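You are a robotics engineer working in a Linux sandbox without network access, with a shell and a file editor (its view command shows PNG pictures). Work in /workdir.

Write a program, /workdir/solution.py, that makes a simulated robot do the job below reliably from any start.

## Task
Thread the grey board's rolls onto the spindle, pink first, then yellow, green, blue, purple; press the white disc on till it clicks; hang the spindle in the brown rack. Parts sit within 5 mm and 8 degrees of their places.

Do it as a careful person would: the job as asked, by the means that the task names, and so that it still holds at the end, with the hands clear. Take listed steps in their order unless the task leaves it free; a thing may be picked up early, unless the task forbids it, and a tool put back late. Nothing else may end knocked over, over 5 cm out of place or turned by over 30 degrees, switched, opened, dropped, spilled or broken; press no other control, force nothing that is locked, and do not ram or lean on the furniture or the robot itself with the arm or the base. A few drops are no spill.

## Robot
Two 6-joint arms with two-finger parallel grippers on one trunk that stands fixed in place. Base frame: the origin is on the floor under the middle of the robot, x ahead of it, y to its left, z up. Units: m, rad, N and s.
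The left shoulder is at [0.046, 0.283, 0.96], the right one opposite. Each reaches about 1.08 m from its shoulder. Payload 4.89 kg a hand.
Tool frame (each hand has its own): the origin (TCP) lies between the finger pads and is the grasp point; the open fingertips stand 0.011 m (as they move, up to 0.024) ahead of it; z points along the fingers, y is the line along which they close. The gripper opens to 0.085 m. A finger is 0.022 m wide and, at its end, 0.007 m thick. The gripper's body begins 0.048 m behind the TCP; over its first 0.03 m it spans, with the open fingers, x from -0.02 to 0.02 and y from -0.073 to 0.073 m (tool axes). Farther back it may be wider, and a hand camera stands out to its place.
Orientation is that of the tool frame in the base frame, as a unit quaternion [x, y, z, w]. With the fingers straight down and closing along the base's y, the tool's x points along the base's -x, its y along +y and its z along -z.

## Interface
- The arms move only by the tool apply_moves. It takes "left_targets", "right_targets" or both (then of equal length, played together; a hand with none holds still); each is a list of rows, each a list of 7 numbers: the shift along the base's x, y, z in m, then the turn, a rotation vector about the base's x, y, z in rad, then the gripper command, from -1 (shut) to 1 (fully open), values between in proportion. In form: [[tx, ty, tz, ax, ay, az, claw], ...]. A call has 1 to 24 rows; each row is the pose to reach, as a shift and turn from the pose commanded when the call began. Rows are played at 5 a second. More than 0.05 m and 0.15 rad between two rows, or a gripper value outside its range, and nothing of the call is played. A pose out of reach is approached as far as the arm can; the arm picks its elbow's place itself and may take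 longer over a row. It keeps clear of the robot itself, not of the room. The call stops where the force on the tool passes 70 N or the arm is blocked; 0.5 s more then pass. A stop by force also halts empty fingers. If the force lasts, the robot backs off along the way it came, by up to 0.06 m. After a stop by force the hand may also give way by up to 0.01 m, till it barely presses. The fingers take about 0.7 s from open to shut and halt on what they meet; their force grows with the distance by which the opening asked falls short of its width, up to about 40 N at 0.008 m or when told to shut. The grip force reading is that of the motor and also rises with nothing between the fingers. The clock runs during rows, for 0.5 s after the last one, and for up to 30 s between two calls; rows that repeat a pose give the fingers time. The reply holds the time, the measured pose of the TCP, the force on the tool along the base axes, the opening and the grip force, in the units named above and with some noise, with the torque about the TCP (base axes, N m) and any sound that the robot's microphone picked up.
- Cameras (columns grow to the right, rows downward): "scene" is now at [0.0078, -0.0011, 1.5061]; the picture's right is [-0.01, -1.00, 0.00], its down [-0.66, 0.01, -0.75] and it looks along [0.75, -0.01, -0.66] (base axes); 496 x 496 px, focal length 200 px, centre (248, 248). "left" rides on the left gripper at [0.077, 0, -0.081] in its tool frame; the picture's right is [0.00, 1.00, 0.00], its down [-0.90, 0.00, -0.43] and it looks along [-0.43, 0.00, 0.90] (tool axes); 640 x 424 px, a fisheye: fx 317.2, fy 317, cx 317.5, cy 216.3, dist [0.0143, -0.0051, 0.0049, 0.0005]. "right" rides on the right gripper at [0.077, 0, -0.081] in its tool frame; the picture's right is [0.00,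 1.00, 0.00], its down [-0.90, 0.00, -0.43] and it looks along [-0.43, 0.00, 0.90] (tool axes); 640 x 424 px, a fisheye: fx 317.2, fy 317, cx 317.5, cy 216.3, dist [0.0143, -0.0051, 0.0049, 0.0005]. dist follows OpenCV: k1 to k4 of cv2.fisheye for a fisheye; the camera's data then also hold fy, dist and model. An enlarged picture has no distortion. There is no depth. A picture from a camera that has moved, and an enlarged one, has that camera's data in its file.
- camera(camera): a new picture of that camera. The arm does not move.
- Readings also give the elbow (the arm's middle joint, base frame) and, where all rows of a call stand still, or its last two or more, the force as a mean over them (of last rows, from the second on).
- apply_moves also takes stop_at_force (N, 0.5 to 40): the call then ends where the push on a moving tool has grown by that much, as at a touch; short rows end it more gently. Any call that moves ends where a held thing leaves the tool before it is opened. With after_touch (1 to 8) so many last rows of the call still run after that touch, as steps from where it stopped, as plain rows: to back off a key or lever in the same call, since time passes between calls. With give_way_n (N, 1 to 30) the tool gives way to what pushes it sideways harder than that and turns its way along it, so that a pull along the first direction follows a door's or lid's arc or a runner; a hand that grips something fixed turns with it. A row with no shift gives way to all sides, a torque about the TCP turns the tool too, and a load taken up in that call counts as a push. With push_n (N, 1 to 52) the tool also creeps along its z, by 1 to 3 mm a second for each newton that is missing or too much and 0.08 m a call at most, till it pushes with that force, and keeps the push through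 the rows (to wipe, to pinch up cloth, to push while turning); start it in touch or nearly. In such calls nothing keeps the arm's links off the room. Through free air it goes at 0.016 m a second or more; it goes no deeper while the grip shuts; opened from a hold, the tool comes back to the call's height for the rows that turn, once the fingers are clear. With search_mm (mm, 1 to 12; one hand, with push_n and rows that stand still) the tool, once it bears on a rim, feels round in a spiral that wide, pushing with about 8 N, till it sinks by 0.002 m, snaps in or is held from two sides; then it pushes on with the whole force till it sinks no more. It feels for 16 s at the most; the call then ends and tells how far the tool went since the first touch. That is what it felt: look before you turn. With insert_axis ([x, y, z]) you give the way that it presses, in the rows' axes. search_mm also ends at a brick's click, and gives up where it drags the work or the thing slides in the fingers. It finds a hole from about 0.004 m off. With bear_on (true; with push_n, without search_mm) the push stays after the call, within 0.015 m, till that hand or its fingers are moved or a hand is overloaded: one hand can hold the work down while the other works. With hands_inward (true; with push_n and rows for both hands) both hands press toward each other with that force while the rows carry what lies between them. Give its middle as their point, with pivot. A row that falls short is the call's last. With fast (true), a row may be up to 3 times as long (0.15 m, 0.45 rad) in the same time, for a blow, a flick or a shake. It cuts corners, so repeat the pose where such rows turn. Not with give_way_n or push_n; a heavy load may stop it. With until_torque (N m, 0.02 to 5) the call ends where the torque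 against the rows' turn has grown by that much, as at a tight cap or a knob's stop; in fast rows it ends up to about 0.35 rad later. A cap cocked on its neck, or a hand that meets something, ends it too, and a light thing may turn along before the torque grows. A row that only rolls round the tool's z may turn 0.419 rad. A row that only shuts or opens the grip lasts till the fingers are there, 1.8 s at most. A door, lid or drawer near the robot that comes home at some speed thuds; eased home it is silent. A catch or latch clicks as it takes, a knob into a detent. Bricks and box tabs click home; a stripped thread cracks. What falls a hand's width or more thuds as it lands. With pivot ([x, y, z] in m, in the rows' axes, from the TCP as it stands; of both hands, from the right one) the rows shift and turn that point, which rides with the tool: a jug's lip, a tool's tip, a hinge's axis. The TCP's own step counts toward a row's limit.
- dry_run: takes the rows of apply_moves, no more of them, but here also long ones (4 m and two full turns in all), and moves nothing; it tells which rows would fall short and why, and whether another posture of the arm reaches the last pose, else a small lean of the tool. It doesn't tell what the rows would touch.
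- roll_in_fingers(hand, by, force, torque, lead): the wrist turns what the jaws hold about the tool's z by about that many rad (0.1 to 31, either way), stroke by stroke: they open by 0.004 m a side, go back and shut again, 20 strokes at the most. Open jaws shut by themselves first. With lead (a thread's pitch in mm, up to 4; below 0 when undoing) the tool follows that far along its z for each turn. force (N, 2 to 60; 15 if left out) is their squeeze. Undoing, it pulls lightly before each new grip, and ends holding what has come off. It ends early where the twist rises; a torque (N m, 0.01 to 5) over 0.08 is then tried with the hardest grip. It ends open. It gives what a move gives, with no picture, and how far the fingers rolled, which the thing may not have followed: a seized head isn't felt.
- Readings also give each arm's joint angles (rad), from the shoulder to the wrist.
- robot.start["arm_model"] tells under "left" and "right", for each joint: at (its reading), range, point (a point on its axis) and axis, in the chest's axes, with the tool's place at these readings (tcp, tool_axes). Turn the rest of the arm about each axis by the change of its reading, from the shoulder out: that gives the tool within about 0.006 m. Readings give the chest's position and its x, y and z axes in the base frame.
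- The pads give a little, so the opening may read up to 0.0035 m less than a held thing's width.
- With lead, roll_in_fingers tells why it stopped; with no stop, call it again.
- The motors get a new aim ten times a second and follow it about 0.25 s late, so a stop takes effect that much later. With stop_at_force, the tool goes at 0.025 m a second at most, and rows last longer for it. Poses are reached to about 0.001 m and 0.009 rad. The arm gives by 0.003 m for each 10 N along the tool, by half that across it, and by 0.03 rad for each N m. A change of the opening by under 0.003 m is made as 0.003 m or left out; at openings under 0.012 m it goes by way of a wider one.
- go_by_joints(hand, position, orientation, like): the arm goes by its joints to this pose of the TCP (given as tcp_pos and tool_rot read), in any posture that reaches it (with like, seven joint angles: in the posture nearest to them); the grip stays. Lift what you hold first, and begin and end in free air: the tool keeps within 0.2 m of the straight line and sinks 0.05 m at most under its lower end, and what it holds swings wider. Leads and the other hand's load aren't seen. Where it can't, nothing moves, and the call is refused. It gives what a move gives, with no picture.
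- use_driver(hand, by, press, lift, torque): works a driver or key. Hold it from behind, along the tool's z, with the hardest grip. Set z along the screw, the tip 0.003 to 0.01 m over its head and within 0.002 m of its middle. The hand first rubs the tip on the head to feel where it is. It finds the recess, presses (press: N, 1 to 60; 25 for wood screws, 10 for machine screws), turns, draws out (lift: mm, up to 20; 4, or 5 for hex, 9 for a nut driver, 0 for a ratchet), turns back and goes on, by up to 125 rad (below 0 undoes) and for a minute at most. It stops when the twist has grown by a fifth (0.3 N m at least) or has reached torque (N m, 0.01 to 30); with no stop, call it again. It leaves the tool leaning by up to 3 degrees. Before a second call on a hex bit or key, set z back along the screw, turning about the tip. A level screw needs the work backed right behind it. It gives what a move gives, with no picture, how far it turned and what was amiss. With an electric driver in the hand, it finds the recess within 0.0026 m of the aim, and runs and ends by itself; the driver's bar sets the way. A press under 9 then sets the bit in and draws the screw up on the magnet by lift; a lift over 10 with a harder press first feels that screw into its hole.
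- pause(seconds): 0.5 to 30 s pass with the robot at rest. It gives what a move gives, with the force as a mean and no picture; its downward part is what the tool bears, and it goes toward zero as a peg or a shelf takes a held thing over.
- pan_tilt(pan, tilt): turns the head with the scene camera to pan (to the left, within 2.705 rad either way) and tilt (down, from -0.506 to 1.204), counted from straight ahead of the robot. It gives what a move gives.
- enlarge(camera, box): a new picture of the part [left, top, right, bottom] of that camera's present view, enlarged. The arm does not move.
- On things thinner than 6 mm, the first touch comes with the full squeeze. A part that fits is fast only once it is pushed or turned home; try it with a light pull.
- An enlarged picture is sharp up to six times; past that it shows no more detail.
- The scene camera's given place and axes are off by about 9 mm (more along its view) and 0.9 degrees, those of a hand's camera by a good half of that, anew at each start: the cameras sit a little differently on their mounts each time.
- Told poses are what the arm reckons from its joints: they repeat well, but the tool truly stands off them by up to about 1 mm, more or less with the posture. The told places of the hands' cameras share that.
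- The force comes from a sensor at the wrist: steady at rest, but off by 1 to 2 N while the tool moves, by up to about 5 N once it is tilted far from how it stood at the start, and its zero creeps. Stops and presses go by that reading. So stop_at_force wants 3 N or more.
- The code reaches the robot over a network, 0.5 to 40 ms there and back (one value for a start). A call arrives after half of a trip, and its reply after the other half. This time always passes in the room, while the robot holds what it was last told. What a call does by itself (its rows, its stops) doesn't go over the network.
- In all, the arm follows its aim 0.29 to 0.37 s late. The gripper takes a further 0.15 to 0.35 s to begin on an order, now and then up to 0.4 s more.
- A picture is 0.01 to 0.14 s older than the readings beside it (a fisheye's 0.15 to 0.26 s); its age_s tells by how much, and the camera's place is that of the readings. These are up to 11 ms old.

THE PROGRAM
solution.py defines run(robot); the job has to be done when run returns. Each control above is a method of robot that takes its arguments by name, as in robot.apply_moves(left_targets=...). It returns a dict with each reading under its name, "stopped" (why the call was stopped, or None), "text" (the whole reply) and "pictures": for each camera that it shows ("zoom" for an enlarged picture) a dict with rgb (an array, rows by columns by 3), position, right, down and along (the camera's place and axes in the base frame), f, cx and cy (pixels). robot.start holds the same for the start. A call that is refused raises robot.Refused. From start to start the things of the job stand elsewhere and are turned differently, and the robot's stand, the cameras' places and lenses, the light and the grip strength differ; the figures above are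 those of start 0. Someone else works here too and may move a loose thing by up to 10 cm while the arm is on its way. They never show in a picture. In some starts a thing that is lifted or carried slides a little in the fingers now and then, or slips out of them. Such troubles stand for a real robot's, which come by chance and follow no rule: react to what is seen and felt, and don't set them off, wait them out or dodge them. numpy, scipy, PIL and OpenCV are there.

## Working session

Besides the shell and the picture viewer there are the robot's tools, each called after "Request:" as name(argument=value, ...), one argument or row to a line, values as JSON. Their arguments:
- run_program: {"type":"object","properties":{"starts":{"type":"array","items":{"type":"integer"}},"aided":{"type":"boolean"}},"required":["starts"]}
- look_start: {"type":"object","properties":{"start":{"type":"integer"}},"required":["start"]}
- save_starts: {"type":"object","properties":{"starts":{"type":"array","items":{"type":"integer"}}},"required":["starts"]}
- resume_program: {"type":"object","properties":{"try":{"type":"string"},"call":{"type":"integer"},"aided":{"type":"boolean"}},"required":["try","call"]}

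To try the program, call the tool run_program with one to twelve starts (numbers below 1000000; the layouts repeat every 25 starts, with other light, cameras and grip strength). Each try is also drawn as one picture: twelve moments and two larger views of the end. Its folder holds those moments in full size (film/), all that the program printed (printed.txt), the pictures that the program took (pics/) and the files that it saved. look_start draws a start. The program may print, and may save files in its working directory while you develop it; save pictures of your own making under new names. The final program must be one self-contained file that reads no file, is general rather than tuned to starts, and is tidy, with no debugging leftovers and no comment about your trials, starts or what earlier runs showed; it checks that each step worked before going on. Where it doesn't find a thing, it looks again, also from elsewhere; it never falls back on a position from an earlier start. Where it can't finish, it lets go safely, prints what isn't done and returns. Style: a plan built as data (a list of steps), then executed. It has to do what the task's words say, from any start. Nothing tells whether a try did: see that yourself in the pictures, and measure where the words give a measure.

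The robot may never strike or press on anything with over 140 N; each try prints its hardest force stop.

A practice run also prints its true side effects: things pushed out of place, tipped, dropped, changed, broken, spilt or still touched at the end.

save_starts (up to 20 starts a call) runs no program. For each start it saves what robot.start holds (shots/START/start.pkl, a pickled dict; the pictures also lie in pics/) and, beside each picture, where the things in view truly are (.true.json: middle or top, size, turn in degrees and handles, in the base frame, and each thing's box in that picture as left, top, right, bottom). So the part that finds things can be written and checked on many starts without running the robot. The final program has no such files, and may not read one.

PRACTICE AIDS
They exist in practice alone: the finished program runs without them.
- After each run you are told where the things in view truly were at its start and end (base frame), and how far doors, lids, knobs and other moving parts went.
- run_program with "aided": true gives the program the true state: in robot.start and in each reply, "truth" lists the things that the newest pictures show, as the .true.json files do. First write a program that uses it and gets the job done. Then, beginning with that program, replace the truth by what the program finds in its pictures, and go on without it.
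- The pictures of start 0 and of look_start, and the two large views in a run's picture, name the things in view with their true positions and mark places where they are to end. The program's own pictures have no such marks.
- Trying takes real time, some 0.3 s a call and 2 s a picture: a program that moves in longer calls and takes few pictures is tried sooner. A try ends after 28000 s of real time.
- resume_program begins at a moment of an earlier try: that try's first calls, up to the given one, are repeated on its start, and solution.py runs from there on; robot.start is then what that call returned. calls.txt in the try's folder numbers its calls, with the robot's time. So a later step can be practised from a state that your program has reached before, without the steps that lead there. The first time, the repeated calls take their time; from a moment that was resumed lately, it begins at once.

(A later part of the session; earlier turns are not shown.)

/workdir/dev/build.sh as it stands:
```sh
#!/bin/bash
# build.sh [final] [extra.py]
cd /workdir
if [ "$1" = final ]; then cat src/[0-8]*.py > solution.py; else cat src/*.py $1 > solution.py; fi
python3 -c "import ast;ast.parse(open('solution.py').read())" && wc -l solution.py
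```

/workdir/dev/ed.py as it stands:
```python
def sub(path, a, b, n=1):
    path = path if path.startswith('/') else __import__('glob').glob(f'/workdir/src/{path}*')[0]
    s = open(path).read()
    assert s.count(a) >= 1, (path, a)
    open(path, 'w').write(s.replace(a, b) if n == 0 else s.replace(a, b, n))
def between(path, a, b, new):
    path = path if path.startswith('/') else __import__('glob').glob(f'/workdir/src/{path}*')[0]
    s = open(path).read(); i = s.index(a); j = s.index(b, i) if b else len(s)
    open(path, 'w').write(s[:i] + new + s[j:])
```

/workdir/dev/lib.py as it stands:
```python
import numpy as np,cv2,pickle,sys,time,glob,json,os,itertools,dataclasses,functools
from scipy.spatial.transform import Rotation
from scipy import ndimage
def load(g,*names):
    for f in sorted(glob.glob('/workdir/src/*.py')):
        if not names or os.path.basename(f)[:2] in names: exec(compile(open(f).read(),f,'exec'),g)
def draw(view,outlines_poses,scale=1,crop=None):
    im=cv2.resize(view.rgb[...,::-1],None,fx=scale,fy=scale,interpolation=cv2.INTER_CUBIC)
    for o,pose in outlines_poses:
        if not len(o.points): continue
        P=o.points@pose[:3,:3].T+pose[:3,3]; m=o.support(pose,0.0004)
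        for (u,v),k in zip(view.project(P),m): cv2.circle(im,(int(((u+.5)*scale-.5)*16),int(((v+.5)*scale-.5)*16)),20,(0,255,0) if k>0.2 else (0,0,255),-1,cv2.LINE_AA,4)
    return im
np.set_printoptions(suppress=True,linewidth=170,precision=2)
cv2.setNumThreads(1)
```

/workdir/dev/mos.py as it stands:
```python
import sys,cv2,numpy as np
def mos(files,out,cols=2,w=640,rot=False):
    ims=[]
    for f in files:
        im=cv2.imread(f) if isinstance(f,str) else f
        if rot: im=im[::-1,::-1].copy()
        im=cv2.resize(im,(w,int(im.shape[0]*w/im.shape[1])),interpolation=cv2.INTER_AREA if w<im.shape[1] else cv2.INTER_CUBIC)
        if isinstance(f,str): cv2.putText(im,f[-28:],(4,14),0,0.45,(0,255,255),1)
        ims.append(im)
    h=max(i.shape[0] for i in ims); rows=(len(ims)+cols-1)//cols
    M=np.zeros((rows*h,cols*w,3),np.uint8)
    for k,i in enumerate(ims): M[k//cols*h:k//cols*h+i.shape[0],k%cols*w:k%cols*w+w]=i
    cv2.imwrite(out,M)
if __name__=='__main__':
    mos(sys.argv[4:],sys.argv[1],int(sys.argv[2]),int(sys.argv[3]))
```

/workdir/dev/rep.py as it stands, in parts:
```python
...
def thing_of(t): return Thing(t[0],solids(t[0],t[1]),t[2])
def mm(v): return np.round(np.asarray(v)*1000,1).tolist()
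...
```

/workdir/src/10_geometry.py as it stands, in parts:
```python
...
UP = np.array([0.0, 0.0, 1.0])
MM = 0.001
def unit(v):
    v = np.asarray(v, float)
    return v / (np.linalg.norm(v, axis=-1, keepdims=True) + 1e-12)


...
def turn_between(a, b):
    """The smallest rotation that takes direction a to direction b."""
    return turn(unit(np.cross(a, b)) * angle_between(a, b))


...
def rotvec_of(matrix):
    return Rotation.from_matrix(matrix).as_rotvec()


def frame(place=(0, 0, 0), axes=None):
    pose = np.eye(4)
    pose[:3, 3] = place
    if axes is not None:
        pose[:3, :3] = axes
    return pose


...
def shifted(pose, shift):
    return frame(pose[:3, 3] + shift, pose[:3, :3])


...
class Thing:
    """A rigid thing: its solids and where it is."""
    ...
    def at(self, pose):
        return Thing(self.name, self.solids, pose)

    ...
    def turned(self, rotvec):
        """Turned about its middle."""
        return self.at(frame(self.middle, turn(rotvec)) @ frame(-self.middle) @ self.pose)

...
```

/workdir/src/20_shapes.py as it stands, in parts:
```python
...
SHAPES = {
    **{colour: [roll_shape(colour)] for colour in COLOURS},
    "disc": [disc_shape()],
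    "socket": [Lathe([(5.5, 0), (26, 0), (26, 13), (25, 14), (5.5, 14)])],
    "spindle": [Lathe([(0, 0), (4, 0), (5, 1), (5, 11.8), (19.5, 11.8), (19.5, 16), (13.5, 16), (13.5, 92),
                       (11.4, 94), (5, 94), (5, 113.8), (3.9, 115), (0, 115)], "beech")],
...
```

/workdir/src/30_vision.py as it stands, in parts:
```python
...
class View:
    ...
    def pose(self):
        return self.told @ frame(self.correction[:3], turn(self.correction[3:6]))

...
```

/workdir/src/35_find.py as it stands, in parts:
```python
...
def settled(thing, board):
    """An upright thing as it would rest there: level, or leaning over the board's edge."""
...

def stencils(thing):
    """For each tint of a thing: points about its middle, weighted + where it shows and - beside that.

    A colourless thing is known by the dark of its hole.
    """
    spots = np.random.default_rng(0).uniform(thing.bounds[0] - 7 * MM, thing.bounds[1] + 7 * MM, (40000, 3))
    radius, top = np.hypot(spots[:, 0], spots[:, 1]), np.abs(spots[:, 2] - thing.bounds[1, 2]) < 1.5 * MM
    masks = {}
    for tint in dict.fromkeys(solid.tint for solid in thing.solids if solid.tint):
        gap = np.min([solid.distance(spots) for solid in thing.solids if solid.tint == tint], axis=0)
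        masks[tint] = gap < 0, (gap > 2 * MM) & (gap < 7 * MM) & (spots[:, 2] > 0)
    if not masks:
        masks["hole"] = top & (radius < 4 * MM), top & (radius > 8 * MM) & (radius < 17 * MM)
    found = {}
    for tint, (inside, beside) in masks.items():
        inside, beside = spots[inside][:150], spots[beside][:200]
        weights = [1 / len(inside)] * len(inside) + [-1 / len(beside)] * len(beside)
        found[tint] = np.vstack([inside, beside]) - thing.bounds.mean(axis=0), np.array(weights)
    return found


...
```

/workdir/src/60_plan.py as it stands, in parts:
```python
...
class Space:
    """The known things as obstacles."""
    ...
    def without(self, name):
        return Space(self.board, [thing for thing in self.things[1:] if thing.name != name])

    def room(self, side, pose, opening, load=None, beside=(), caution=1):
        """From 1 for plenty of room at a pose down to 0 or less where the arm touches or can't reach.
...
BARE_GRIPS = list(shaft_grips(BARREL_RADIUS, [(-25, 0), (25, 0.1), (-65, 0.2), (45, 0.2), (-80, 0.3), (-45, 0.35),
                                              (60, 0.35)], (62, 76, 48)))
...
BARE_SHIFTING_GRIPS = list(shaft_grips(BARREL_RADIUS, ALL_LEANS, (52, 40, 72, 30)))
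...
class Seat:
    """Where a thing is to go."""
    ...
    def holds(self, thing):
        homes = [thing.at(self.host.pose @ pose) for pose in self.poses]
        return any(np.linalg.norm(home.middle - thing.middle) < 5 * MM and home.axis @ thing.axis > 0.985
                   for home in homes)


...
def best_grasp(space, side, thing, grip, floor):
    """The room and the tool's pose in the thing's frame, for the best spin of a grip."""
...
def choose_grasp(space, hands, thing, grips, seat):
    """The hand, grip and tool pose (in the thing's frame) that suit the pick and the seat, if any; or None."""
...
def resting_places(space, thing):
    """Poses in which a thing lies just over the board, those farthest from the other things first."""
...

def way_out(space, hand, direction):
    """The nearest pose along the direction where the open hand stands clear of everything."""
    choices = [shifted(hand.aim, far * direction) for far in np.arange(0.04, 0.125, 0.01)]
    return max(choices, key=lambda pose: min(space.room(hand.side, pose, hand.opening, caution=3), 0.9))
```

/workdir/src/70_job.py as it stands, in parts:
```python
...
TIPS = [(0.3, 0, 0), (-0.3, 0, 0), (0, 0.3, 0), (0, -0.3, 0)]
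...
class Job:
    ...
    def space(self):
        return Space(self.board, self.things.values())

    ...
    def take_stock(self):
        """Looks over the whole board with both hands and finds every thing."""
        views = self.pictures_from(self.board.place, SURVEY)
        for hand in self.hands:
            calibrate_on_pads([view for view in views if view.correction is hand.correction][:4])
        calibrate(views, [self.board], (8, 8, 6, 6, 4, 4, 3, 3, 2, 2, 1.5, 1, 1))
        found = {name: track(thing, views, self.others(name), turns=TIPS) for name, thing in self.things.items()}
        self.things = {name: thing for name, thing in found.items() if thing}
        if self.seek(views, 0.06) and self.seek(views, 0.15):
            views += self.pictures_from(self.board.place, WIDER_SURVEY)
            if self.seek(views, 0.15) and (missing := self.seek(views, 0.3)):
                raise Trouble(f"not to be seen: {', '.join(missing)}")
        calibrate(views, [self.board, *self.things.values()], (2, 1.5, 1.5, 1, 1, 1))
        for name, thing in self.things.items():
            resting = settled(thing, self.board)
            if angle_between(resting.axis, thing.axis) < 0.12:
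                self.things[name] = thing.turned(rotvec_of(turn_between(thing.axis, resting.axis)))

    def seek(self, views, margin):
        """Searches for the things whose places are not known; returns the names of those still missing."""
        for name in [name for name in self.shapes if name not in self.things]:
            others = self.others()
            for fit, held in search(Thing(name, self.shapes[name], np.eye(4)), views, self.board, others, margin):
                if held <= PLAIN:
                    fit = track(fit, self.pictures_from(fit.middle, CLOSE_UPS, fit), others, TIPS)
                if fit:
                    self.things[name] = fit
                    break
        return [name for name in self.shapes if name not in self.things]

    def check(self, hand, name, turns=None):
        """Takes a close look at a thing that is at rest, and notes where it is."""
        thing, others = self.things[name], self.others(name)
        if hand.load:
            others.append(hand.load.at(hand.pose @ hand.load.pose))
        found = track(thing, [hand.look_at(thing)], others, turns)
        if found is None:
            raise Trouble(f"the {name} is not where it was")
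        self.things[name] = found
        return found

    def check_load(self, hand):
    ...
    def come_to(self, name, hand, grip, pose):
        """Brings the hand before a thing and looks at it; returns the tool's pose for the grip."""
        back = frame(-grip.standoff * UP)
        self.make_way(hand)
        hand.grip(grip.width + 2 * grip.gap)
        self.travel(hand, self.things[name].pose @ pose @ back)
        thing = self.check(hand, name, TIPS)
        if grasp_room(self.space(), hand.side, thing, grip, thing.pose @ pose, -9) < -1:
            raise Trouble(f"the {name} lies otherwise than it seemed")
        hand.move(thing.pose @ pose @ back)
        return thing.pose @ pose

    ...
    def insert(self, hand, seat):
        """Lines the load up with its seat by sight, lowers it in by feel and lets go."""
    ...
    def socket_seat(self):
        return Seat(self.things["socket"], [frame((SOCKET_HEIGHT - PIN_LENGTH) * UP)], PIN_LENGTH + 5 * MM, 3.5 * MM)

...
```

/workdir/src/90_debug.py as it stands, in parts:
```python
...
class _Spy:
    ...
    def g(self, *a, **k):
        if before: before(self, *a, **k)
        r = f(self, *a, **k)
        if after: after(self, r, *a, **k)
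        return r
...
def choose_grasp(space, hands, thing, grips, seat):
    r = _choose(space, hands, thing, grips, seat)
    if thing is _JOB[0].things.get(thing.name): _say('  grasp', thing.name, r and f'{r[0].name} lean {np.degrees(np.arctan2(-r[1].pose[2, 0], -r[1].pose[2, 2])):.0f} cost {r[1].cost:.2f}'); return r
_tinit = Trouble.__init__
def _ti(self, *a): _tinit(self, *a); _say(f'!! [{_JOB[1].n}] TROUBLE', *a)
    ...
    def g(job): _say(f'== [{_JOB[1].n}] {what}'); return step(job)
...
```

```bash
cd /workdir; cat src/40_arm.py src/50_hand.py; cat dev/t_shift.py dev/rep.py dev/ed.py; head -40 runs/014_start2/log.txt
```

```text
# ---------------------------------------------------------------- the robot's shape and reach

SHOULDER = np.array([0.06, 0.42, 0.96])
UPPER_ARM, FOREARM, WRIST_OFFSET, WRIST_LENGTH, TOOL_LENGTH = 0.425, 0.392, 0.134, 0.1, 0.242
FULL_OPENING = 0.085
PAD_HALF_WIDTH = 11 * MM
DOWN = np.diag([-1.0, 1.0, -1.0])
CAMERA_MOUNT = frame((0.077, 0, -0.081), turn((0, -0.4448, 0)) @ turn((0, 0, np.pi / 2)))


def tool_axes(heading, lean):
    """Fingers down, leaning by lean degrees toward heading; the camera trails behind them."""
    return turn(UP * np.radians(heading)) @ turn((0, -np.radians(lean), 0)) @ DOWN


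def fingertip(opening):
    """How far the fingertips stand ahead of the tool point."""
    return np.interp(opening, [0.025, 0.0425, 0.055, 0.068, 0.085], [24.4, 22.8, 20.6, 17.5, 11.4]) * MM


def finger_joints(opening):
    """(y, z) in mm of a finger's pad root, its outer knee and its outer knuckle."""
    half, tip = opening / 2 / MM, fingertip(opening) / MM
    knuckle = (np.interp(half, [0, 21, 42.5], [53, 60, 60]), np.interp(half, [0, 21, 42.5], [-64, -74, -89]))
    return (half + 7, tip - 42), (half + 23, tip - 49), knuckle


@functools.cache
def hand_balls(opening):
    """Balls (x, y, z, radius) that cover the hand, in the tool frame; the pads' come first."""
    half, tip = opening / 2 / MM, fingertip(opening) / MM
    pads = [(x, y, tip, 0) for x in (-11, 0, 11) for y in (half, half + 7)]
    pads += [(x, half + 3.7, tip - back, 3.8) for x in (-7.5, 0, 7.5) for back in range(4, 40, 7)]
    root, knee, knuckle = finger_joints(opening)
    links = [(x, *spot, 7) for x in (-7, 7) for spot in np.linspace(root, knee, 3)]
    links += [(x, *spot, 7) for x in (-12, 0, 12) for spot in np.linspace(root, (13, -80), 6)[1:]]
    links += [(x, *spot, 8) for x in (-6, 6) for spot in np.linspace(knee, knuckle, 5)]
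    body = [(x, y, -57, 9) for x in (-7, 7) for y in (0, 10, 20)] + [(0, 0, -80, 22), (0, 25, -88, 20)]
    body += [(27 * np.cos(a), 27 * np.sin(a), -108, 12) for a in np.linspace(0, np.pi, 7)]
    body += [(0, 0, z, 40) for z in range(-135, -275, -27)]
    body += [(79, 0, -97, 20), (62, 0, -109, 9), (46, 0, -117, 9), (-42, 8, -93, 15), (-42, 8, -110, 15)]
    pads, rest = (np.array(part, float) * MM for part in (pads, links + body))
    mirror = np.array([1, -1, 1, 1])
    return np.vstack([pads, pads * mirror]), np.vstack([rest, (rest * mirror)[rest[:, 1] > MM]])


def finger_solids(opening):
    """The fingers and the palm, as they block the hand camera's view."""
    half, tip = opening / 2 / MM, fingertip(opening) / MM
    root, knee, knuckle = finger_joints(opening)
    pad = [(half - 0.5, tip + 1), (half + 9, tip + 1), (half + 12, tip - 38), (half - 0.5, tip - 38)]
    links = [(half - 1, tip - 37), (knee[0] + 8, knee[1] + 8), (knuckle[0] + 8, knuckle[1] - 6),
             (0, -100), (0, -48), (min(half, 20) - 0.5, -48)]
    return [Prism([(side * y, z) for y, z in outline], (-width, width))
            for side in (-1, 1) for outline, width in ((pad, 12), (links, 20))]


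def pad_solids(opening):
    """The pads' own outline (rubber, then its backing), with x along the line of closing."""
    half, tip = opening / 2 / MM, fingertip(opening) / MM
    side = [(10.75, tip - 37.5), (10.75, tip - 3.2), (5.4, tip - 0.4), (0, tip + 0.5)]
    outline = side + [(-y, z) for y, z in side[2::-1]]
    return [Prism(outline, (way * (half + a), way * (half + b)))
            for way in (-1, 1) for a, b in ((0, 1.6), (1.6, 6.8))]


@dataclass
class Posture:
    wrist: np.ndarray    # heading of the arm, then the pitch, sway and roll of the wrist
    balls: np.ndarray    # (x, y, z, radius) along the wrist and forearm
    ease: float          # 1 well within the arm's limits, 0 at one, below 0 past it


def posture(side, pose):
    """How the arm (side 1 left, -1 right) holds the tool at pose."""
    shoulder = SHOULDER * [1, side, 1]
    x, z = pose[:3, 0], pose[:3, 2]
    centre = pose[:3, 3] - TOOL_LENGTH * z
    out = centre - shoulder
    heading = np.arctan2(out[1], out[0]) + side * np.arcsin(WRIST_OFFSET / max(np.hypot(out[0], out[1]), 0.2))
    ahead, left = turn(UP * heading).T[:2]
    link = unit(np.cross(z, left))
    pitch, sway = np.arctan2(link[2], link @ ahead), np.arcsin(np.clip(z @ left, -1, 1))
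    roll = np.arctan2(np.cross(x, link) @ z, -link @ x)
    inner = centre - WRIST_LENGTH * link
    outer = inner + side * WRIST_OFFSET * left
    span = np.linalg.norm(outer - shoulder)
    ease = min((UPPER_ARM + FOREARM - 0.004 - span) / 0.025, (span - 0.32) / 0.05, (2.92 - abs(roll)) / 0.25,
               (1.25 - abs(sway)) / 0.25, (1.9 - abs(pitch)) / 0.4, (out[0] - 0.2) / 0.05, 1)
    rise = np.arccos(min((UPPER_ARM ** 2 + span ** 2 - FOREARM ** 2) / (2 * UPPER_ARM * span), 1))
    elbow = shoulder + UPPER_ARM * turn(-left * rise) @ unit(outer - shoulder)
    spots = np.vstack([np.linspace(centre, inner - 0.02 * link, 5),
                       np.linspace(inner, outer + side * 0.02 * left, 6), np.linspace(outer, elbow, 12)[:7]])
    return Posture(np.array([heading, pitch, sway, roll]), np.column_stack([spots, [0.046] * len(spots)]), ease)


def wrist_axes(wrist):
    heading, pitch, sway, roll = wrist
    return turn(UP * heading) @ turn((0, -pitch, 0)) @ turn((sway, 0, 0)) @ DOWN @ turn(UP * roll)


def swing(side, start, goal):
    """Poses along a straight move, easing in and out, in which the wrist's joints turn evenly."""
    first, last = posture(side, start).wrist, posture(side, goal).wrist
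    shift = goal[:3, 3] - start[:3, 3]
    count = int(max(np.linalg.norm(shift) / 0.028, np.abs(last - first).sum() / 0.095)) + 2
    parts = [t * t * (3 - 2 * t) for t in np.arange(1, count + 1) / count]
    return [frame(start[:3, 3] + t * shift, wrist_axes(first + t * (last - first))) for t in parts]


# ---------------------------------------------------------------- working one hand

class Trouble(Exception):
    """Something did not go as meant; the step may be tried again after a new look round."""


class Hand:
    """One arm with its gripper and its camera."""

    def __init__(self, robot, name):
        self.robot, self.name = robot, name
        self.side = 1 if name == "left" else -1
        self.reading = robot.start
        self.aim = self.pose             # the pose last commanded
        self.asked = FULL_OPENING        # the opening last commanded
        self.load = None                 # the thing held, in the tool frame
        self.correction = np.zeros(7)    # the camera's shift, turn and change of focal length
        self.mat_colour = None
        self.sounds = []                 # what was heard while it moved
        self.first_picture = robot.start["pictures"][name]

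    @property
    def pose(self):
        turned = Rotation.from_quat(self.reading[self.name + "_tool_rot"])
        return frame(self.reading[self.name + "_tcp_pos"], turned.as_matrix())

    @property
    def opening(self):
        return self.reading[self.name + "_grip_width"]

    @property
    def force(self):
        return np.array(self.reading[self.name + "_wrist_force"])

    def play(self, poses, **options):
        """Moves through the poses; returns whether it got to their end."""
        for first in range(0, len(poses), 24):
            batch = poses[first:first + 24]
            claw = 2 * self.asked / FULL_OPENING - 1
            rows = [[*(pose - self.aim)[:3, 3], *rotvec_of(pose[:3, :3] @ self.aim[:3, :3].T), claw] for pose in batch]
            self.reading = self.robot.apply_moves(**{self.name + "_targets": np.array(rows).tolist()}, **options)
            stopped = self.reading["stopped"]
            self.sounds.append(self.reading.get("heard", ""))
            self.aim = self.pose if stopped else batch[-1]
            if self.load and self.opening < self.asked + 2 * MM:
                name, self.load = self.load.name, None
                raise Trouble(f"the {name} slipped out of the fingers")
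            if stopped:
                return False
        return True

    def follow(self, poses):
        if not self.play(poses + poses[-1:] * 2):
            raise Trouble(f"the {self.name} arm was stopped: {self.reading['stopped']}")

    def move(self, goal):
        self.follow(swing(self.side, self.aim, goal))

    def feel(self, goal, force):
        """Goes straight to the goal, or until it is pushed back that hard; returns how far short it is."""
        shift, spin = (goal - self.aim)[:3, 3], rotvec_of(goal[:3, :3] @ self.aim[:3, :3].T)
        count = int(np.clip(np.linalg.norm(shift) / (4 * MM), 2, 22))
        poses = [nudged(self.aim, np.append(shift, spin) * (i + 1) / count) for i in range(count)]
        self.play(poses + poses[-1:], stop_at_force=force)
        return float((goal - self.pose)[:3, 3] @ unit(shift))

    def press(self, direction, limit, until):
        """Pushes harder and harder, straight along the direction, up to a force or until it is done."""
        start, unloaded = self.aim, self.force
        while (push := self.force - unloaded) @ direction > -limit and (self.aim - start)[:3, 3] @ direction < 0.05:
            done = until()
            sideways = push - (push @ direction) * direction
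            self.follow([shifted(self.aim, 2.5 * MM * direction + 0.2 * MM * sideways)])
            if done:
                break
        self.move(start)

    def grip(self, opening):
        self.asked = float(np.clip(opening, 0, FULL_OPENING))
        self.play([self.aim] * 3)

    def lens(self):
        """The camera in the tool frame: it tells where points would show, without a new picture."""
        return View(self.first_picture, np.eye(4), self.correction, self.opening)

    def _view(self, picture):
        axes = turn(rotvec_of(np.column_stack([picture["right"], picture["down"], picture["along"]])))
        tool = frame(self.pose[:3, 3], axes @ CAMERA_MOUNT[:3, :3].T)
        return View(picture, tool, self.correction, self.opening, self.mat_colour)

    def look(self, board):
        view = self._view(self.robot.camera(camera=self.name)["pictures"][self.name])
        view.balance(board)
        self.mat_colour = view.mat_colour
        return view

    def look_at(self, thing, margin=10 * MM):
        """An enlarged picture of the part of the view that holds the thing."""
        points = thing.edges(self.pose[:3, 3], 10 * MM)[0]
        points = (points[:, None] + margin * np.vstack([np.eye(3), -np.eye(3)])).reshape(-1, 3)
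        pixels = self.lens().project(to_local(self.pose, points))
        size = np.array(self.first_picture["rgb"].shape[1::-1])
        low, high = np.clip(pixels.min(axis=0), 0, size), np.clip(pixels.max(axis=0), 0, size)
        half = np.clip((high - low).max() / 2, 55, size.min() / 2 - 1)
        centre = np.clip((low + high) / 2, half, size - half)
        box = [int(edge) for edge in (*(centre - half), *(centre + half))]
        return self._view(self.robot.enlarge(camera=self.name, box=box)["pictures"]["zoom"])


from t_one import *
class H:
    def __init__(s,n): s.name=n; s.side=1 if n=='left' else -1
HS=[H('left'),H('right')]
def world(r):
    f=(glob.glob(f'/workdir/runs/{r}/log.pkl')+glob.glob(f'/workdir/runs/{r}/dbg.pkl'))[0]; c=f'/workdir/dev/w_{r}.pkl'
    if not os.path.exists(c):
        V,b,T=prep(f); W=[]
        for n in NAMES: W.append(search(Thing(n,SHAPES[n],np.eye(4)),V,b,W,0.15 if n=='spindle' else .06)[0][0])
        pickle.dump([(t.name,t.pose) for t in [b]+W],open(c,'wb'))
    W={n:Thing(n,SHAPES[n],p) for n,p in pickle.load(open(c,'rb'))}; return W.pop('board'),W
def lean(g): return round(np.degrees(np.arctan2(-g.pose[2,0],-g.pose[2,2])))
def go(r):
    b,W=world(r); S=W['spindle']; sp=Space(b,W.values()); rest=sp.without('spindle'); t0=time.time()
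    seat=Seat(W['socket'],[frame((0,0,2.2*MM))],.017,0)
    o=f'{r} {mm(S.middle)} axis {S.axis}\n'
    for h in HS: o+=f'  {h.name} '+str([(lean(g),round(g.gap*1000),round(float(q),1)) for g in BARE_SHIFTING_GRIPS[:] if (q:=best_grasp(sp,h.side,S,g,-.3)[0])>-.3 and g.pose[2,3]+(g.pose[2,2]*(fingertip(g.width)-(11 if g.gap>.01 else 7)*MM))>.05])+'\n'
    P=resting_places(rest,S); ok=list(itertools.islice((p for p in P if choose_grasp(Space(b,[S.at(b.pose@p),*rest.things[1:]]),HS,S.at(b.pose@p),BARE_GRIPS,seat)),8))
    c=choose_grasp(sp,HS,S,BARE_SHIFTING_GRIPS,Seat(b,ok,.02,.02))
    return o+f'  places {len(P)} ok {len(ok)} choice {c and (c[0].name,lean(c[1]),c[1].cost)} {time.time()-t0:.0f}s'
if __name__=='__main__':
    with Pool(2) as p: print('\n'.join(p.map(go,sys.argv[1:],1)))
from lib import *
load(globals(),'00','10','20','30','35','40','50','60')
def unpack(p, cors=None):
    pic,place,hand,c,w,mat=p
    pic={**pic,'rgb':cv2.imdecode(pic['rgb'],1)}
    c=c.copy() if cors is None else cors.setdefault(hand,c.copy())
    return View(pic,tool_of(pic,place),c,w,mat)
def tool_of(picture,place):
    if np.shape(place)==(4,4): return place
    axes = turn(rotvec_of(np.column_stack([picture["right"], picture["down"], picture["along"]])))
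    return frame(place, axes @ CAMERA_MOUNT[:3, :3].T)
def solids(name,n):
    if name!='spindle' or n==1: return SHAPES[name]
    return (SHAPES['spindle']+[roll_shape(c,16+15*i) for i,c in enumerate(COLOURS)]+[disc_shape(94)])[:n]
def thing_of(t): return Thing(t[0],solids(t[0],t[1]),t[2])
def mm(v): return np.round(np.asarray(v)*1000,1).tolist()
def crop(view,point,half,size=260,things=()):
    u,v=view.project(np.asarray(point)[None])[0]; r=half*view.focal[0]/np.linalg.norm(view.eye-point); s=size/(2*r)
    M=np.array([[s,0,size/2-s*u],[0,s,size/2-s*v]]); im=cv2.warpAffine(view.rgb[...,::-1],M,(size,size),flags=cv2.INTER_CUBIC)
    for t in things:
        for o in outlines_of(t,[view]):
            for p,k in zip(view.project(to_world(t.pose,o.points)),o.match(t.pose,.5*MM).merit):
                q=(M@[*p,1]*16).astype(int); cv2.circle(im,tuple(q.tolist()),20,(0,255,0) if k>.2 else (0,0,255),-1,cv2.LINE_AA,4)
    return im
def sheet(ims,cols,path):
    ims=ims+[ims[0]*0]*(-len(ims)%cols); cv2.imwrite(path,np.vstack([np.hstack(ims[i:i+cols]) for i in range(0,len(ims),cols)]))
def sub(path, a, b, n=1):
    path = path if path.startswith('/') else __import__('glob').glob(f'/workdir/src/{path}*')[0]
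    s = open(path).read()
    assert s.count(a) >= 1, (path, a)
    open(path, 'w').write(s.replace(a, b) if n == 0 else s.replace(a, b, n))
def between(path, a, b, new):
    path = path if path.startswith('/') else __import__('glob').glob(f'/workdir/src/{path}*')[0]
    s = open(path).read(); i = s.index(a); j = s.index(b, i) if b else len(s)
    open(path, 'w').write(s[:i] + new + s[j:])
== [0] find the grey board
== [6] find the things
  search rack [0.44] at [728.7, -100.7, 791.6] true@32 [-0.3, -0.7, 0.6] tilt 0.5/0
  search spindle [0.46, 0.31, 0.21] at [946.6, -49.0, 765.1] true@32 [0.6, 0.0, -0.9] tilt 95.1/95
  search pink [0.49, 0.37] at [858.0, 155.8, 765.6] true@32 [-0.0, -0.2, -0.4] tilt 2.5/0
  search yellow [0.49] at [815.7, -259.7, 766.0] true@32 [-0.3, 0.3, 0.0] tilt 2.9/0
  search green [0.5] at [652.4, 160.8, 766.3] true@32 [-0.6, -0.2, 0.3] tilt 1.6/0
  search blue [0.54] at [673.7, -201.2, 766.2] true@32 [-0.3, -0.2, 0.2] tilt 0.8/0
  search purple [0.45] at [696.7, -2.6, 766.4] true@32 [-0.3, -0.6, 0.4] tilt 1.5/0
  search disc [0.47, 0.29, 0.27, 0.25] at [680.9, -288.4, 761.3] true@32 [-0.1, 0.6, 0.3] tilt 20.8/19
  search socket [0.42] at [769.8, 84.9, 765.3] 
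== [32] stand the spindle in the board's socket
  grasp spindle None
  grasp spindle None
!! [32] TROUBLE neither hand can take the spindle as it lies
  [58] track#1 rack sup 0.44 n2 moved [-0.1, 0.0, 0.1] turned 0.5 true@58 [-0.4, -0.6, 0.7] tilt 0.5/0 
  [58] track#2 spindle sup 0.45 n2 moved [0.2, 0.1, -0.0] turned 0.2 true@58 [0.8, 0.2, -1.1] tilt 94.9/95 
  [58] track#3 pink sup 0.49 n2 moved [-0.0, 0.1, 0.2] turned 2.8 true@58 [-0.1, -0.2, -0.3] tilt 2.8/0 
  [58] track#4 yellow sup 0.49 n2 moved [0.1, 0.0, -0.1] turned 3.0 true@58 [-0.3, 0.2, -0.2] tilt 3.0/0 
  [58] track#5 green sup 0.50 n2 moved [0.1, 0.0, 0.2] turned 1.8 true@58 [-0.6, -0.1, 0.6] tilt 1.8/0 
  [58] track#6 blue sup 0.53 n2 moved [-0.1, 0.1, 0.1] turned 0.8 true@58 [-0.4, -0.1, 0.3] tilt 0.8/0 
  [58] track#7 purple sup 0.45 n2 moved [-0.0, -0.0, 0.1] turned 1.3 true@58 [-0.3, -0.5, 0.5] tilt 1.3/0 
  [58] track#8 disc sup 0.47 n2 moved [-0.2, 0.1, 0.4] turned 0.8 true@58 [-0.3, 0.3, 0.2] tilt 18.8/19 
  [58] track#9 socket sup 0.43 n2 moved [0.1, -0.1, 0.1] turned 0.8  
== [58] stand the spindle in the board's socket
  grasp spindle None
  grasp spindle None
!! [58] TROUBLE neither hand can take the spindle as it lies
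  [84] track#10 rack sup 0.45 n2 moved [0.0, 0.1, -0.0] turned 0.6 true@84 [-0.3, -0.5, 0.6] tilt 0.6/0 
  [84] track#11 spindle sup 0.45 n2 moved [-0.1, 0.1, -0.1] turned 0.1 true@84 [0.8, 0.3, -1.3] tilt 95.0/95 
  [84] track#12 pink sup 0.49 n2 moved [0.0, 0.1, -0.0] turned 2.6 true@84 [-0.1, -0.1, -0.5] tilt 2.6/0 
  [84] track#13 yellow sup 0.49 n2 moved [0.1, 0.2, 0.1] turned 3.1 true@84 [-0.2, 0.3, -0.2] tilt 3.1/0 
  [84] track#14 green sup 0.50 n2 moved [0.0, 0.0, -0.3] turned 1.8 true@84 [-0.6, -0.1, 0.4] tilt 1.8/0 
  [84] track#15 blue sup 0.53 n2 moved [0.1, -0.0, -0.3] turned 0.8 true@84 [-0.4, -0.1, -0.1] tilt 0.8/0 
  [84] track#16 purple sup 0.45 n2 moved [0.1, 0.0, -0.1] turned 1.4 true@84 [-0.3, -0.4, 0.4] tilt 1.4/0 
  [84] track#17 disc sup 0.47 n2 moved [0.1, 0.1, 0.0] turned 0.5 true@84 [-0.3, 0.2, -0.1] tilt 18.8/19 
  [84] track#18 socket sup 0.43 n2 moved [0.1, -0.0, -0.2] turned 0.8  
== [84] stand the spindle in the board's socket
  grasp spindle None
  grasp spindle None
```

```bash
cd /workdir; export OMP_NUM_THREADS=1 OPENBLAS_NUM_THREADS=1; cat > dev/t_sh2.py <<'E'
from rep import *
import pickle,sys,time
class H:
    def __init__(s,n): s.name=n; s.side=1 if n=='left' else -1
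HS=[H('left'),H('right')]
def lean(g): return round(np.degrees(np.arctan2(-g.pose[2,0],-g.pose[2,2])))
def world(r):
    d=pickle.load(open(f'/workdir/runs/{r}/dbg.pkl','rb'))
    return Thing('board',SHAPES['board'],d['board']),{t[0]:thing_of(t) for t in d['things']}
if __name__=='__main__':
  for r in sys.argv[1:]:
    b,W=world(r); S=W['spindle']; sp=Space(b,W.values()); rest=sp.without('spindle'); t0=time.time()
    seat=Seat(W['socket'],[frame((0,0,2.2*MM))],.017,0)
    print(r,mm(S.middle),S.axis, mm(b.place), np.degrees(np.arctan2(b.pose[1,0],b.pose[0,0])))
    for h in HS: print(h.name,[(lean(g),round(g.gap*1000),round(float(q),1)) for g in BARE_SHIFTING_GRIPS[:] if (q:=best_grasp(sp,h.side,S,g,-.3)[0])>-.3 ][:30])
    P=resting_places(rest,S); ok=list(itertools.islice((p for p in P if choose_grasp(Space(b,[S.at(b.pose@p),*rest.things[1:]]),HS,S.at(b.pose@p),BARE_GRIPS,seat)),8))
    print(len(P),len(ok),[(mm(p[:3,3]),p[:3,2].round(1).tolist()) for p in ok])
    c=choose_grasp(sp,HS,S,BARE_SHIFTING_GRIPS,Seat(b,ok,.02,.02))
    print(c and (c[0].name,lean(c[1]),c[1].cost), time.time()-t0)
E
cd dev; python3 t_sh2.py 014_start2 014_start0; ls ../runs/014_start2 | head
```

```text
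014_start2 [946.9, -49.0, 765.2] [ 1.    0.03 -0.09] [749.8, 9.4, 758.6] 0.035161554412476544
left [(-90, 11, -0.2), (-90, 6, -0.1), (-90, 11, -0.3), (-104, 11, -0.1), (-104, 6, -0.1), (-104, 11, -0.2), (-104, 6, -0.1), (-104, 6, 0.3), (-118, 11, 0.1), (-118, 6, 0.1), (-118, 11, 0.5), (-118, 6, 0.5), (-118, 11, 0.7), (-118, 6, 0.3), (-132, 11, 0.6), (-132, 6, 0.6), (-132, 11, 0.6), (-132, 6, 0.6), (-132, 11, -0.2), (-132, 6, 0.6), (-132, 11, 0.6), (-132, 6, 0.0), (-146, 11, 0.3), (-146, 6, 0.4), (-146, 11, 0.3), (-146, 6, 0.4), (-146, 6, 0.3), (-146, 11, 0.4), (-146, 6, -0.1), (90, 6, -0.3)]
right [(-90, 11, -0.3), (-90, 6, -0.2), (-90, 11, -0.3), (-90, 6, -0.2), (-90, 11, -0.3), (-90, 6, -0.2), (-104, 11, 0.0), (-104, 6, 0.0), (-104, 11, 0.1), (-104, 6, 0.1), (-104, 11, 0.1), (-104, 6, 0.1), (-118, 11, 0.0), (-118, 6, 0.0), (-118, 11, 0.1), (-118, 6, 0.1), (-118, 11, -0.0), (-118, 6, 0.0), (-118, 11, 0.1), (-118, 6, 0.2), (-132, 11, -0.0), (-132, 6, -0.0), (-132, 11, -0.0), (-132, 6, -0.0), (-132, 11, -0.0), (-132, 6, -0.0), (-132, 11, -0.0), (-132, 6, 0.0), (-146, 11, -0.2), (-146, 6, -0.2)]
36 8 [([-4.8, 177.0, 23.7], [0.5, 0.9, -0.1]), ([-3.0, 195.2, 23.7], [0.9, 0.5, -0.1]), ([23.0, 195.2, 23.7], [-0.9, 0.5, -0.1]), ([24.8, 177.0, 23.7], [-0.5, 0.9, -0.1]), ([-44.8, 263.0, 23.7], [0.5, -0.9, -0.1]), ([44.8, 263.0, 23.7], [-0.5, -0.9, -0.1]), ([0.0, 170.4, 23.7], [0.0, 1.0, -0.1]), ([83.0, 244.8, 23.7], [-0.9, -0.5, -0.1])]
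('right', 118, 0.09333333333333334) 6.068808555603027
014_start0 [1061.8, -50.0, 765.7] [ 0.99 -0.13 -0.1 ] [848.1, -82.1, 758.0] 2.021893264971792
left [(-146, 6, -0.3), (-146, 11, -0.1), (-146, 6, -0.1), (146, 6, -0.3), (146, 6, -0.3)]
right [(-118, 6, -0.1), (-118, 11, -0.3), (-118, 6, -0.2), (-132, 6, -0.2), (-132, 6, 0.0), (-146, 11, -0.1), (-146, 6, 0.1), (-146, 11, 0.3), (-146, 6, -0.1), (118, 6, -0.1), (118, 11, -0.3), (118, 6, -0.2), (132, 6, -0.2), (132, 6, -0.2), (146, 11, -0.1), (146, 6, 0.1)]
36 8 [([-17.0, -244.8, 23.7], [-0.9, 0.5, -0.1]), ([-10.4, -220.0, 23.7], [-1.0, 0.0, -0.1]), ([-84.8, -177.0, 23.7], [0.5, -0.9, -0.1]), ([-103.0, -195.2, 23.7], [0.9, -0.5, -0.1]), ([-17.0, -195.2, 23.7], [-0.9, -0.5, -0.1]), ([-60.0, -170.4, 23.7], [-0.0, -1.0, -0.1]), ([-15.2, -263.0, 23.7], [-0.5, 0.9, -0.1]), ([-103.0, -244.8, 23.7], [0.9, 0.5, -0.1])]
('right', -146, 0.3666666666666667) 7.58273983001709
calls.txt
dbg.pkl
film
film.png
log.txt
pics
printed.txt
solution.py
```

```bash
cd /workdir; python3 - <<'E'
import sys; sys.path.insert(0,'dev')
from ed import *
sub('90',"cost {r[1].cost:.2f}'); return r","cost {r[1].cost:.2f}')\n    return r")
E
dev/build.sh; sed -n '/== .*green/,/== .*blue/p' runs/014_start24/log.txt | cut -c1-170 | head -60; echo; sed -n '/== .*purple/,$p' runs/014_start28/log.txt | grep -v 'track#2[0-9]\|track#4[3-9]' | cut -c1-170 | head -90
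```

```text
1612 solution.py
== [91] thread the green roll
  grasp green right lean -25 cost 0.00
  [92] grip right 57.0 -> 57.3 0.1N
!! [94-95] SHIFT green [39.0, 52.0, -8.0] yaw 19.0 tilt 0
  [96] track#13 green sup 0.07 n6 moved [-13.1, 2.0, 2.0] turned 11.2 true@96 [-51.8, -50.6, 10.3] tilt 24.5/0 LOST
!! [96] TROUBLE the green is not where it was
  [123] track#14 rack sup 0.54 n2 moved [-0.1, 0.1, 0.2] turned 0.0 true@123 [0.4, 0.4, 0.9] tilt 0.0/0 
  [123] track#15 green sup 0.24 n6 moved [-8.9, 2.3, -16.8] turned 31.2 true@123 [-47.6, -50.3, -8.5] tilt 53.4/0 LOST
  [123] track#16 blue sup 0.62 n2 moved [-0.1, -0.0, 0.0] turned 0.1 true@123 [0.1, -0.3, 0.3] tilt 0.1/0 
  [123] track#17 purple sup 0.51 n2 moved [-0.1, 0.1, 0.1] turned 1.8 true@123 [0.1, -0.0, 0.6] tilt 1.8/0 
  [123] track#18 disc sup 0.62 n2 moved [-0.2, 0.1, 0.3] turned 0.4 true@123 [-0.2, -0.4, 0.5] tilt 0.4/0 
  [123] track#19 socket sup 0.46 n2 moved [0.1, -0.0, 1.2] turned 2.1  
  [123] track#20 spindle sup 0.49 n2 moved [-0.0, 0.1, -0.2] turned 0.3 true@123 [0.2, 0.1, 0.4] tilt 0.3/0 
  search green [0.57] at [908.2, 21.7, 757.5] true@123 [0.2, -0.3, 0.5] tilt 1.3/0
== [123] thread the green roll
  grasp green left lean -25 cost 0.00
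  [124] grip left 57.0 -> 57.3 0.0N
  [129] track#21 green sup 0.67 n2 moved [0.1, 0.0, -0.6] turned 3.4 true@129 [0.2, -0.3, -0.1] tilt 3.4/0 
!! [129] TROUBLE the green lies otherwise than it seemed
  [158] track#22 rack sup 0.54 n2 moved [-0.0, 0.2, -0.1] turned 0.1 true@158 [0.4, 0.5, 0.7] tilt 0.1/0 
  [158] track#23 blue sup 0.61 n2 moved [-0.2, 0.0, 0.1] turned 0.2 true@158 [0.0, -0.2, 0.3] tilt 0.2/0 
  [158] track#24 purple sup 0.50 n2 moved [-0.2, -0.1, -0.1] turned 1.7 true@158 [-0.1, -0.1, 0.6] tilt 1.7/0 
  [158] track#25 disc sup 0.62 n2 moved [0.0, 0.0, -0.3] turned 0.3 true@158 [-0.2, -0.4, 0.1] tilt 0.3/0 
  [158] track#26 socket sup 0.46 n2 moved [-0.1, 0.2, -0.1] turned 1.4  
  [158] track#27 spindle sup 0.46 n2 moved [-0.1, -0.0, 0.0] turned 0.2 true@158 [0.2, 0.1, 0.5] tilt 0.2/0 
  [158] track#28 green sup 0.56 n2 moved [-0.2, -0.1, 0.5] turned 4.2 true@158 [0.1, -0.4, 0.4] tilt 0.8/0 
== [158] thread the green roll
  grasp green left lean -25 cost 0.00
  [159] grip left 57.0 -> 57.3 0.0N
  [163] track#29 green sup 0.66 n2 moved [0.3, -0.2, 0.1] turned 2.5 true@163 [0.3, -0.5, 0.4] tilt 2.5/0 
  [165] feel short 0.0 off [-0.3, 0.1, -0.1] F [0.6, 2.3, -3.1]
  [166] grip left 35.0 -> 43.2 46.7N
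  [170] track#30 green sup 0.72 n2 moved [-0.5, -0.2, -0.3] turned 2.1 true@170 [-0.2, -0.8, -0.6] tilt 2.1/3 
  [171] track#31 spindle sup 0.58 n1 moved [-0.1, -0.3, 0.4] turned 0.0 true@171 [0.1, -0.2, 0.7] tilt 0.0/0 
  [173] feel short 1.0 off [-0.3, -0.4, 1.0] F [0.5, 2.1, 0.4]
  [174] grip left 52.2 -> 51.9 0.0N
  [176] track#32 green sup 0.75 n1 moved [-0.1, -0.5, -0.7] turned 0.0 true@176 [0.1, -0.7, 0.1] tilt 0.0/0 
== [176] thread the blue roll

== [139] thread the purple roll
  grasp purple left lean -25 cost 0.00
  [143] grip left 57.0 -> 57.3 0.1N
!! [146] TROUBLE the purple lies otherwise than it seemed
== [173] thread the purple roll
  grasp purple left lean -25 cost 0.00
  [174] grip left 57.0 -> 57.3 0.1N
  [180] feel short -0.2 off [-0.0, 0.3, -0.2] F [0.2, -0.5, -0.1]
  [181] grip left 35.0 -> 43.2 33.7N
  [185] track#30 purple sup 0.70 n2 moved [-0.5, -0.5, 0.5] turned 0.5 true@185 [-1.3, -1.2, -0.8] tilt 0.3/0 
  [186] track#31 spindle sup 0.60 n1 moved [-1.5, 0.2, -0.2] turned 0.0 true@186 [-1.4, -0.9, 0.2] tilt 0.0/0 
  [188] feel short 0.7 off [0.0, 0.1, 0.7] F [1.3, 0.1, 1.4]
  [189] grip left 52.2 -> 51.8 0.1N
  [191] track#32 purple sup 0.74 n1 moved [-0.3, 0.3, -1.0] turned 0.0 true@191 [-1.7, -0.5, -0.8] tilt 0.0/0 
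== [191] set the white disc on
  grasp disc left lean -15 cost 0.00
  [192] grip left 54.0 -> 55.0 0.1N
  [197] track#33 disc sup 0.62 n2 moved [0.2, 1.3, -1.0] turned 1.2 true@197 [-0.3, -0.4, -0.3] tilt 23.2/23 
  [199] feel short 0.3 off [0.0, 0.5, 0.3] F [0.4, 0.3, -0.2]
  [200] grip left 32.0 -> 39.7 25.5N
  [204] track#34 disc sup 0.52 n2 moved [-0.8, -0.2, -0.3] turned 0.3 true@204 [-1.2, -0.2, -0.9] tilt 0.2/0 
  [205] track#35 spindle sup 0.63 n1 moved [0.1, 0.1, -0.1] turned 0.0 true@205 [-1.3, -0.7, 0.1] tilt 0.0/0 
  [207] apply_moves stopped=stopped in row 8 (left hand): TOUCH; the com {}
  [207] feel short 2.3 off [0.2, 0.3, 2.3] F [0.8, 0.1, 0.6]
  [208] grip left 48.7 -> 48.3 0.0N
  [210] track#36 disc sup 0.58 n1 moved [-0.2, -0.1, 0.8] turned 0.0 true@210 [-1.6, -0.8, -1.1] tilt 0.0/0 
== [210] press the disc till it clicks
  grasp spindle right lean -0 cost 0.00
  [214] grip right 18.0 -> 17.9 0.0N
  [217] track#37 spindle sup 0.60 n2 moved [3.3, -0.1, 1.0] turned 0.8 true@217 [2.0, -0.9, 1.1] tilt 0.8/0 
  [220] apply_moves stopped=stopped in row 3 (right hand): TOUCH; the co {}
  [220] feel short 5.2 off [-0.3, 0.2, 5.2] F [-0.8, -0.6, 1.3]
  [225] apply_moves stopped=None {'heard': 'snap'}
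  [227] pressed
== [228] hang the spindle in the rack
  grasp spindle right lean 60 cost 0.00
  [229] grip right 65.0 -> 65.6 0.0N
  [233] track#38 spindle sup 0.51 n2 moved [6.6, 0.6, 1.2] turned 2.5 true@233 [8.6, -0.3, 2.2] tilt 3.3/0 
  [235] feel short 0.1 off [-0.4, 0.3, -0.4] F [-0.5, -5.4, -2.6]
  [236] grip right 35.0 -> 43.5 33.5N
  [242] track#39 spindle sup 0.62 n2 moved [-2.5, 4.4, 4.6] turned 1.8 true@242 [0.2, -1.3, 0.6] tilt 91.7/91 
  [243] track#40 rack sup 0.56 n1 moved [0.9, -0.7, -0.7] turned 0.0 true@243 [1.6, -1.6, 0.1] tilt 0.0/0 
  [245] apply_moves stopped=stopped in row 12 (right hand): TOUCH; the c {}
  [245] feel short 4.1 off [0.0, -0.1, 4.1] F [-0.4, -4.4, -0.8]
  [246] grip right 52.5 -> 52.5 0.1N
!! [246-247] SHIFT rack [7.0, -5.0, 0.0] yaw 5.0 tilt 0
!! [246-247] SHIFT spindle [5.0, -5.0, 0.0] yaw 185.0 tilt 90
  [248] track#41 spindle sup 0.56 n1 moved [4.7, -5.3, 1.8] turned 4.2 true@248 [0.2, -2.0, 1.4] tilt 90.0/90 
!! [248] TROUBLE the spindle does not sit right on the rack
  [275] track#42 rack sup 0.49 n2 moved [5.9, -4.7, 1.5] turned 0.8 true@275 [0.5, -1.3, 1.6] tilt 0.8/0 
== [275] hang the spindle in the rack
== [275] take the hands away
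cpu 40 calls 276 [[-1.8, -6.5, -5.7, 10.7, 8.1, 2.0, -2.0], [1.6, 2.9, -2.7, 0.7, 4.9, -6.1, -0.6]]
```

```bash
cd /workdir; sed -n '242,250p' runs/014_start28/calls.txt | cut -c1-200; ls runs/014_start28/pics | tail -32 | head -12; python3 dev/mos.py /tmp/m.jpg 3 480 runs/014_start28/dbg_39_spindle.jpg runs/014_start28/dbg_40_rack.jpg runs/014_start28/dbg_41_spindle.jpg
```

```text
242 567.6 s enlarge
243 567.8 s enlarge
244 569.8 s apply_moves
245 572.8 s apply_moves
246 574.5 s apply_moves
247 576.4 s apply_moves
248 576.4 s enlarge
249 578.5 s apply_moves
250 584.0 s apply_moves
272_zoom.json
272_zoom.png
282_zoom.json
282_zoom.png
283_zoom.json
283_zoom.png
288_zoom.json
288_zoom.png
293_right.json
293_right.png
295_right.json
295_right.png
```

View /tmp/m.jpg

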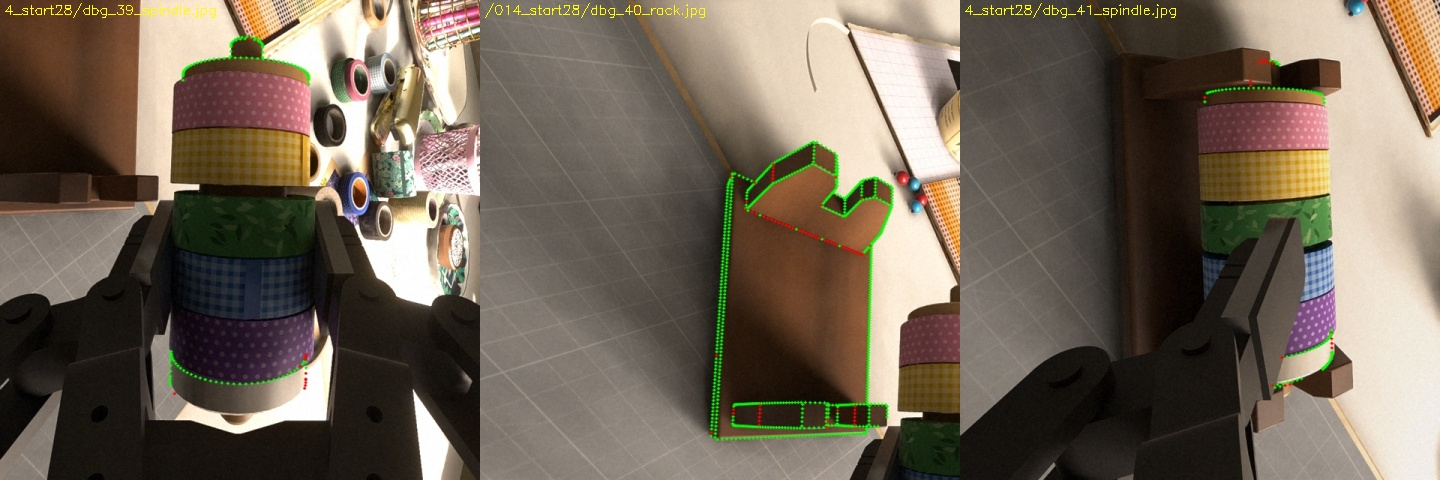

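```bash
cd /workdir; grep -A4 '== \[139\]' runs/014_start28/log.txt | cut -c1-170; python3 - <<'E'
import sys; sys.path.insert(0,'dev')
from ed import *
between('60','def way_out','','''def way_out(space, hand, direction):
    """The nearest pose where the open hand stands clear, going about that way with the jaws' gaps kept."""
    closing = hand.aim[:3, 1]
    direction = unit(direction - (direction @ closing) * closing)
    choices = [shifted(hand.aim, far * direction) for far in np.arange(0.04, 0.125, 0.01)]
    return max(choices, key=lambda pose: min(space.room(hand.side, pose, hand.opening, caution=3), 0.9))


''')
sub('35','def stencils(thing):','''def trued(thing, board):
    """The thing tilted just as it would rest there, if it was seen to lie about so."""
    axis = settled(thing, board).axis
    axis = axis * np.sign(axis @ thing.axis)
    return thing.turned(rotvec_of(turn_between(thing.axis, axis))) if axis @ thing.axis > 0.992 else thing


def stencils(thing):''')
between('70','        for name, thing in self.things.items():\n            resting','    def seek','''        self.things = {name: trued(thing, self.board) for name, thing in self.things.items()}

''')
sub('70','''        self.things[name] = found
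        return found
''','''        self.things[name] = trued(found, self.board) if turns else found
        return self.things[name]
''')
sub('70','thing = self.check(hand, name, TIPS)\n        if grasp','thing = self.check(hand, name, None if self.socket_seat().holds(self.things[name]) else TIPS)\n        if grasp')
E
dev/build.sh; cat dev/sum.py
```

```text
== [139] thread the purple roll
  grasp purple left lean -25 cost 0.00
  [143] grip left 57.0 -> 57.3 0.1N
  [146] track#23 purple sup 0.72 n2 moved [1.1, 0.3, -2.7] turned 0.2 true@146 [0.3, -0.5, -1.1] tilt 0.2/0 
!! [146] TROUBLE the purple lies otherwise than it seemed
1618 solution.py
# sum.py run-glob : what is worth a look in the logs
import sys,glob,re
for a in sys.argv[1:]:
  for f in sorted(glob.glob(f'/workdir/runs/{a}/log.txt'),key=lambda f:int(re.search(r'start(\d+)',f)[1])):
    L=open(f).read().splitlines(); print('#',f.split('/')[-2],L[-1][:18]); n=0
    for i,l in enumerate(L):
        show=l.startswith('!!') or 'LOST' in l or 'NONE' in l or 'Traceback' in l or 'Error' in l
        if 'stopped=' in l and 'TOUCH' not in l and "'snap'" not in l: show=True
        m=re.search(r'true@(\d+) \[(.*?)\] tilt ([\d.]+)/(\d+)',l)
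        k=re.match(r'\s*\[(\d+)\]',l)
        if m and (not k or k[1]==m[1]):
            e=[float(x) for x in m[2].split(',')]; d=abs(float(m[3])-int(m[4])); d=min(d,abs(180-float(m[3])-int(m[4])))
            if max(map(abs,e))>2.6 or d>6: show=True
        m=re.search(r'sup ([\d.]+)',l)
        if m and float(m[1])<.37: show=True
        m=re.search(r'moved \[(.*?)\]',l)
        if m and max(abs(float(x)) for x in m[1].split(','))>4: show=True
        m=re.search(r'feel short ([-\d.]+)',l)
        if m and float(m[1])>5.5: show=True
        if show:
            n+=1
            if n<=14: print(l[:190].replace(', ',','))
```

```bash
cd /workdir; python3 - <<'E'
import sys; sys.path.insert(0,'dev')
from ed import *
sub('70','thing, grip, thing.pose @ pose, -9) < -1:','thing, grip, shifted(thing.pose @ pose, 2.5 * MM * UP), -1) < 0:')
E
dev/build.sh
```

```text
1618 solution.py
```

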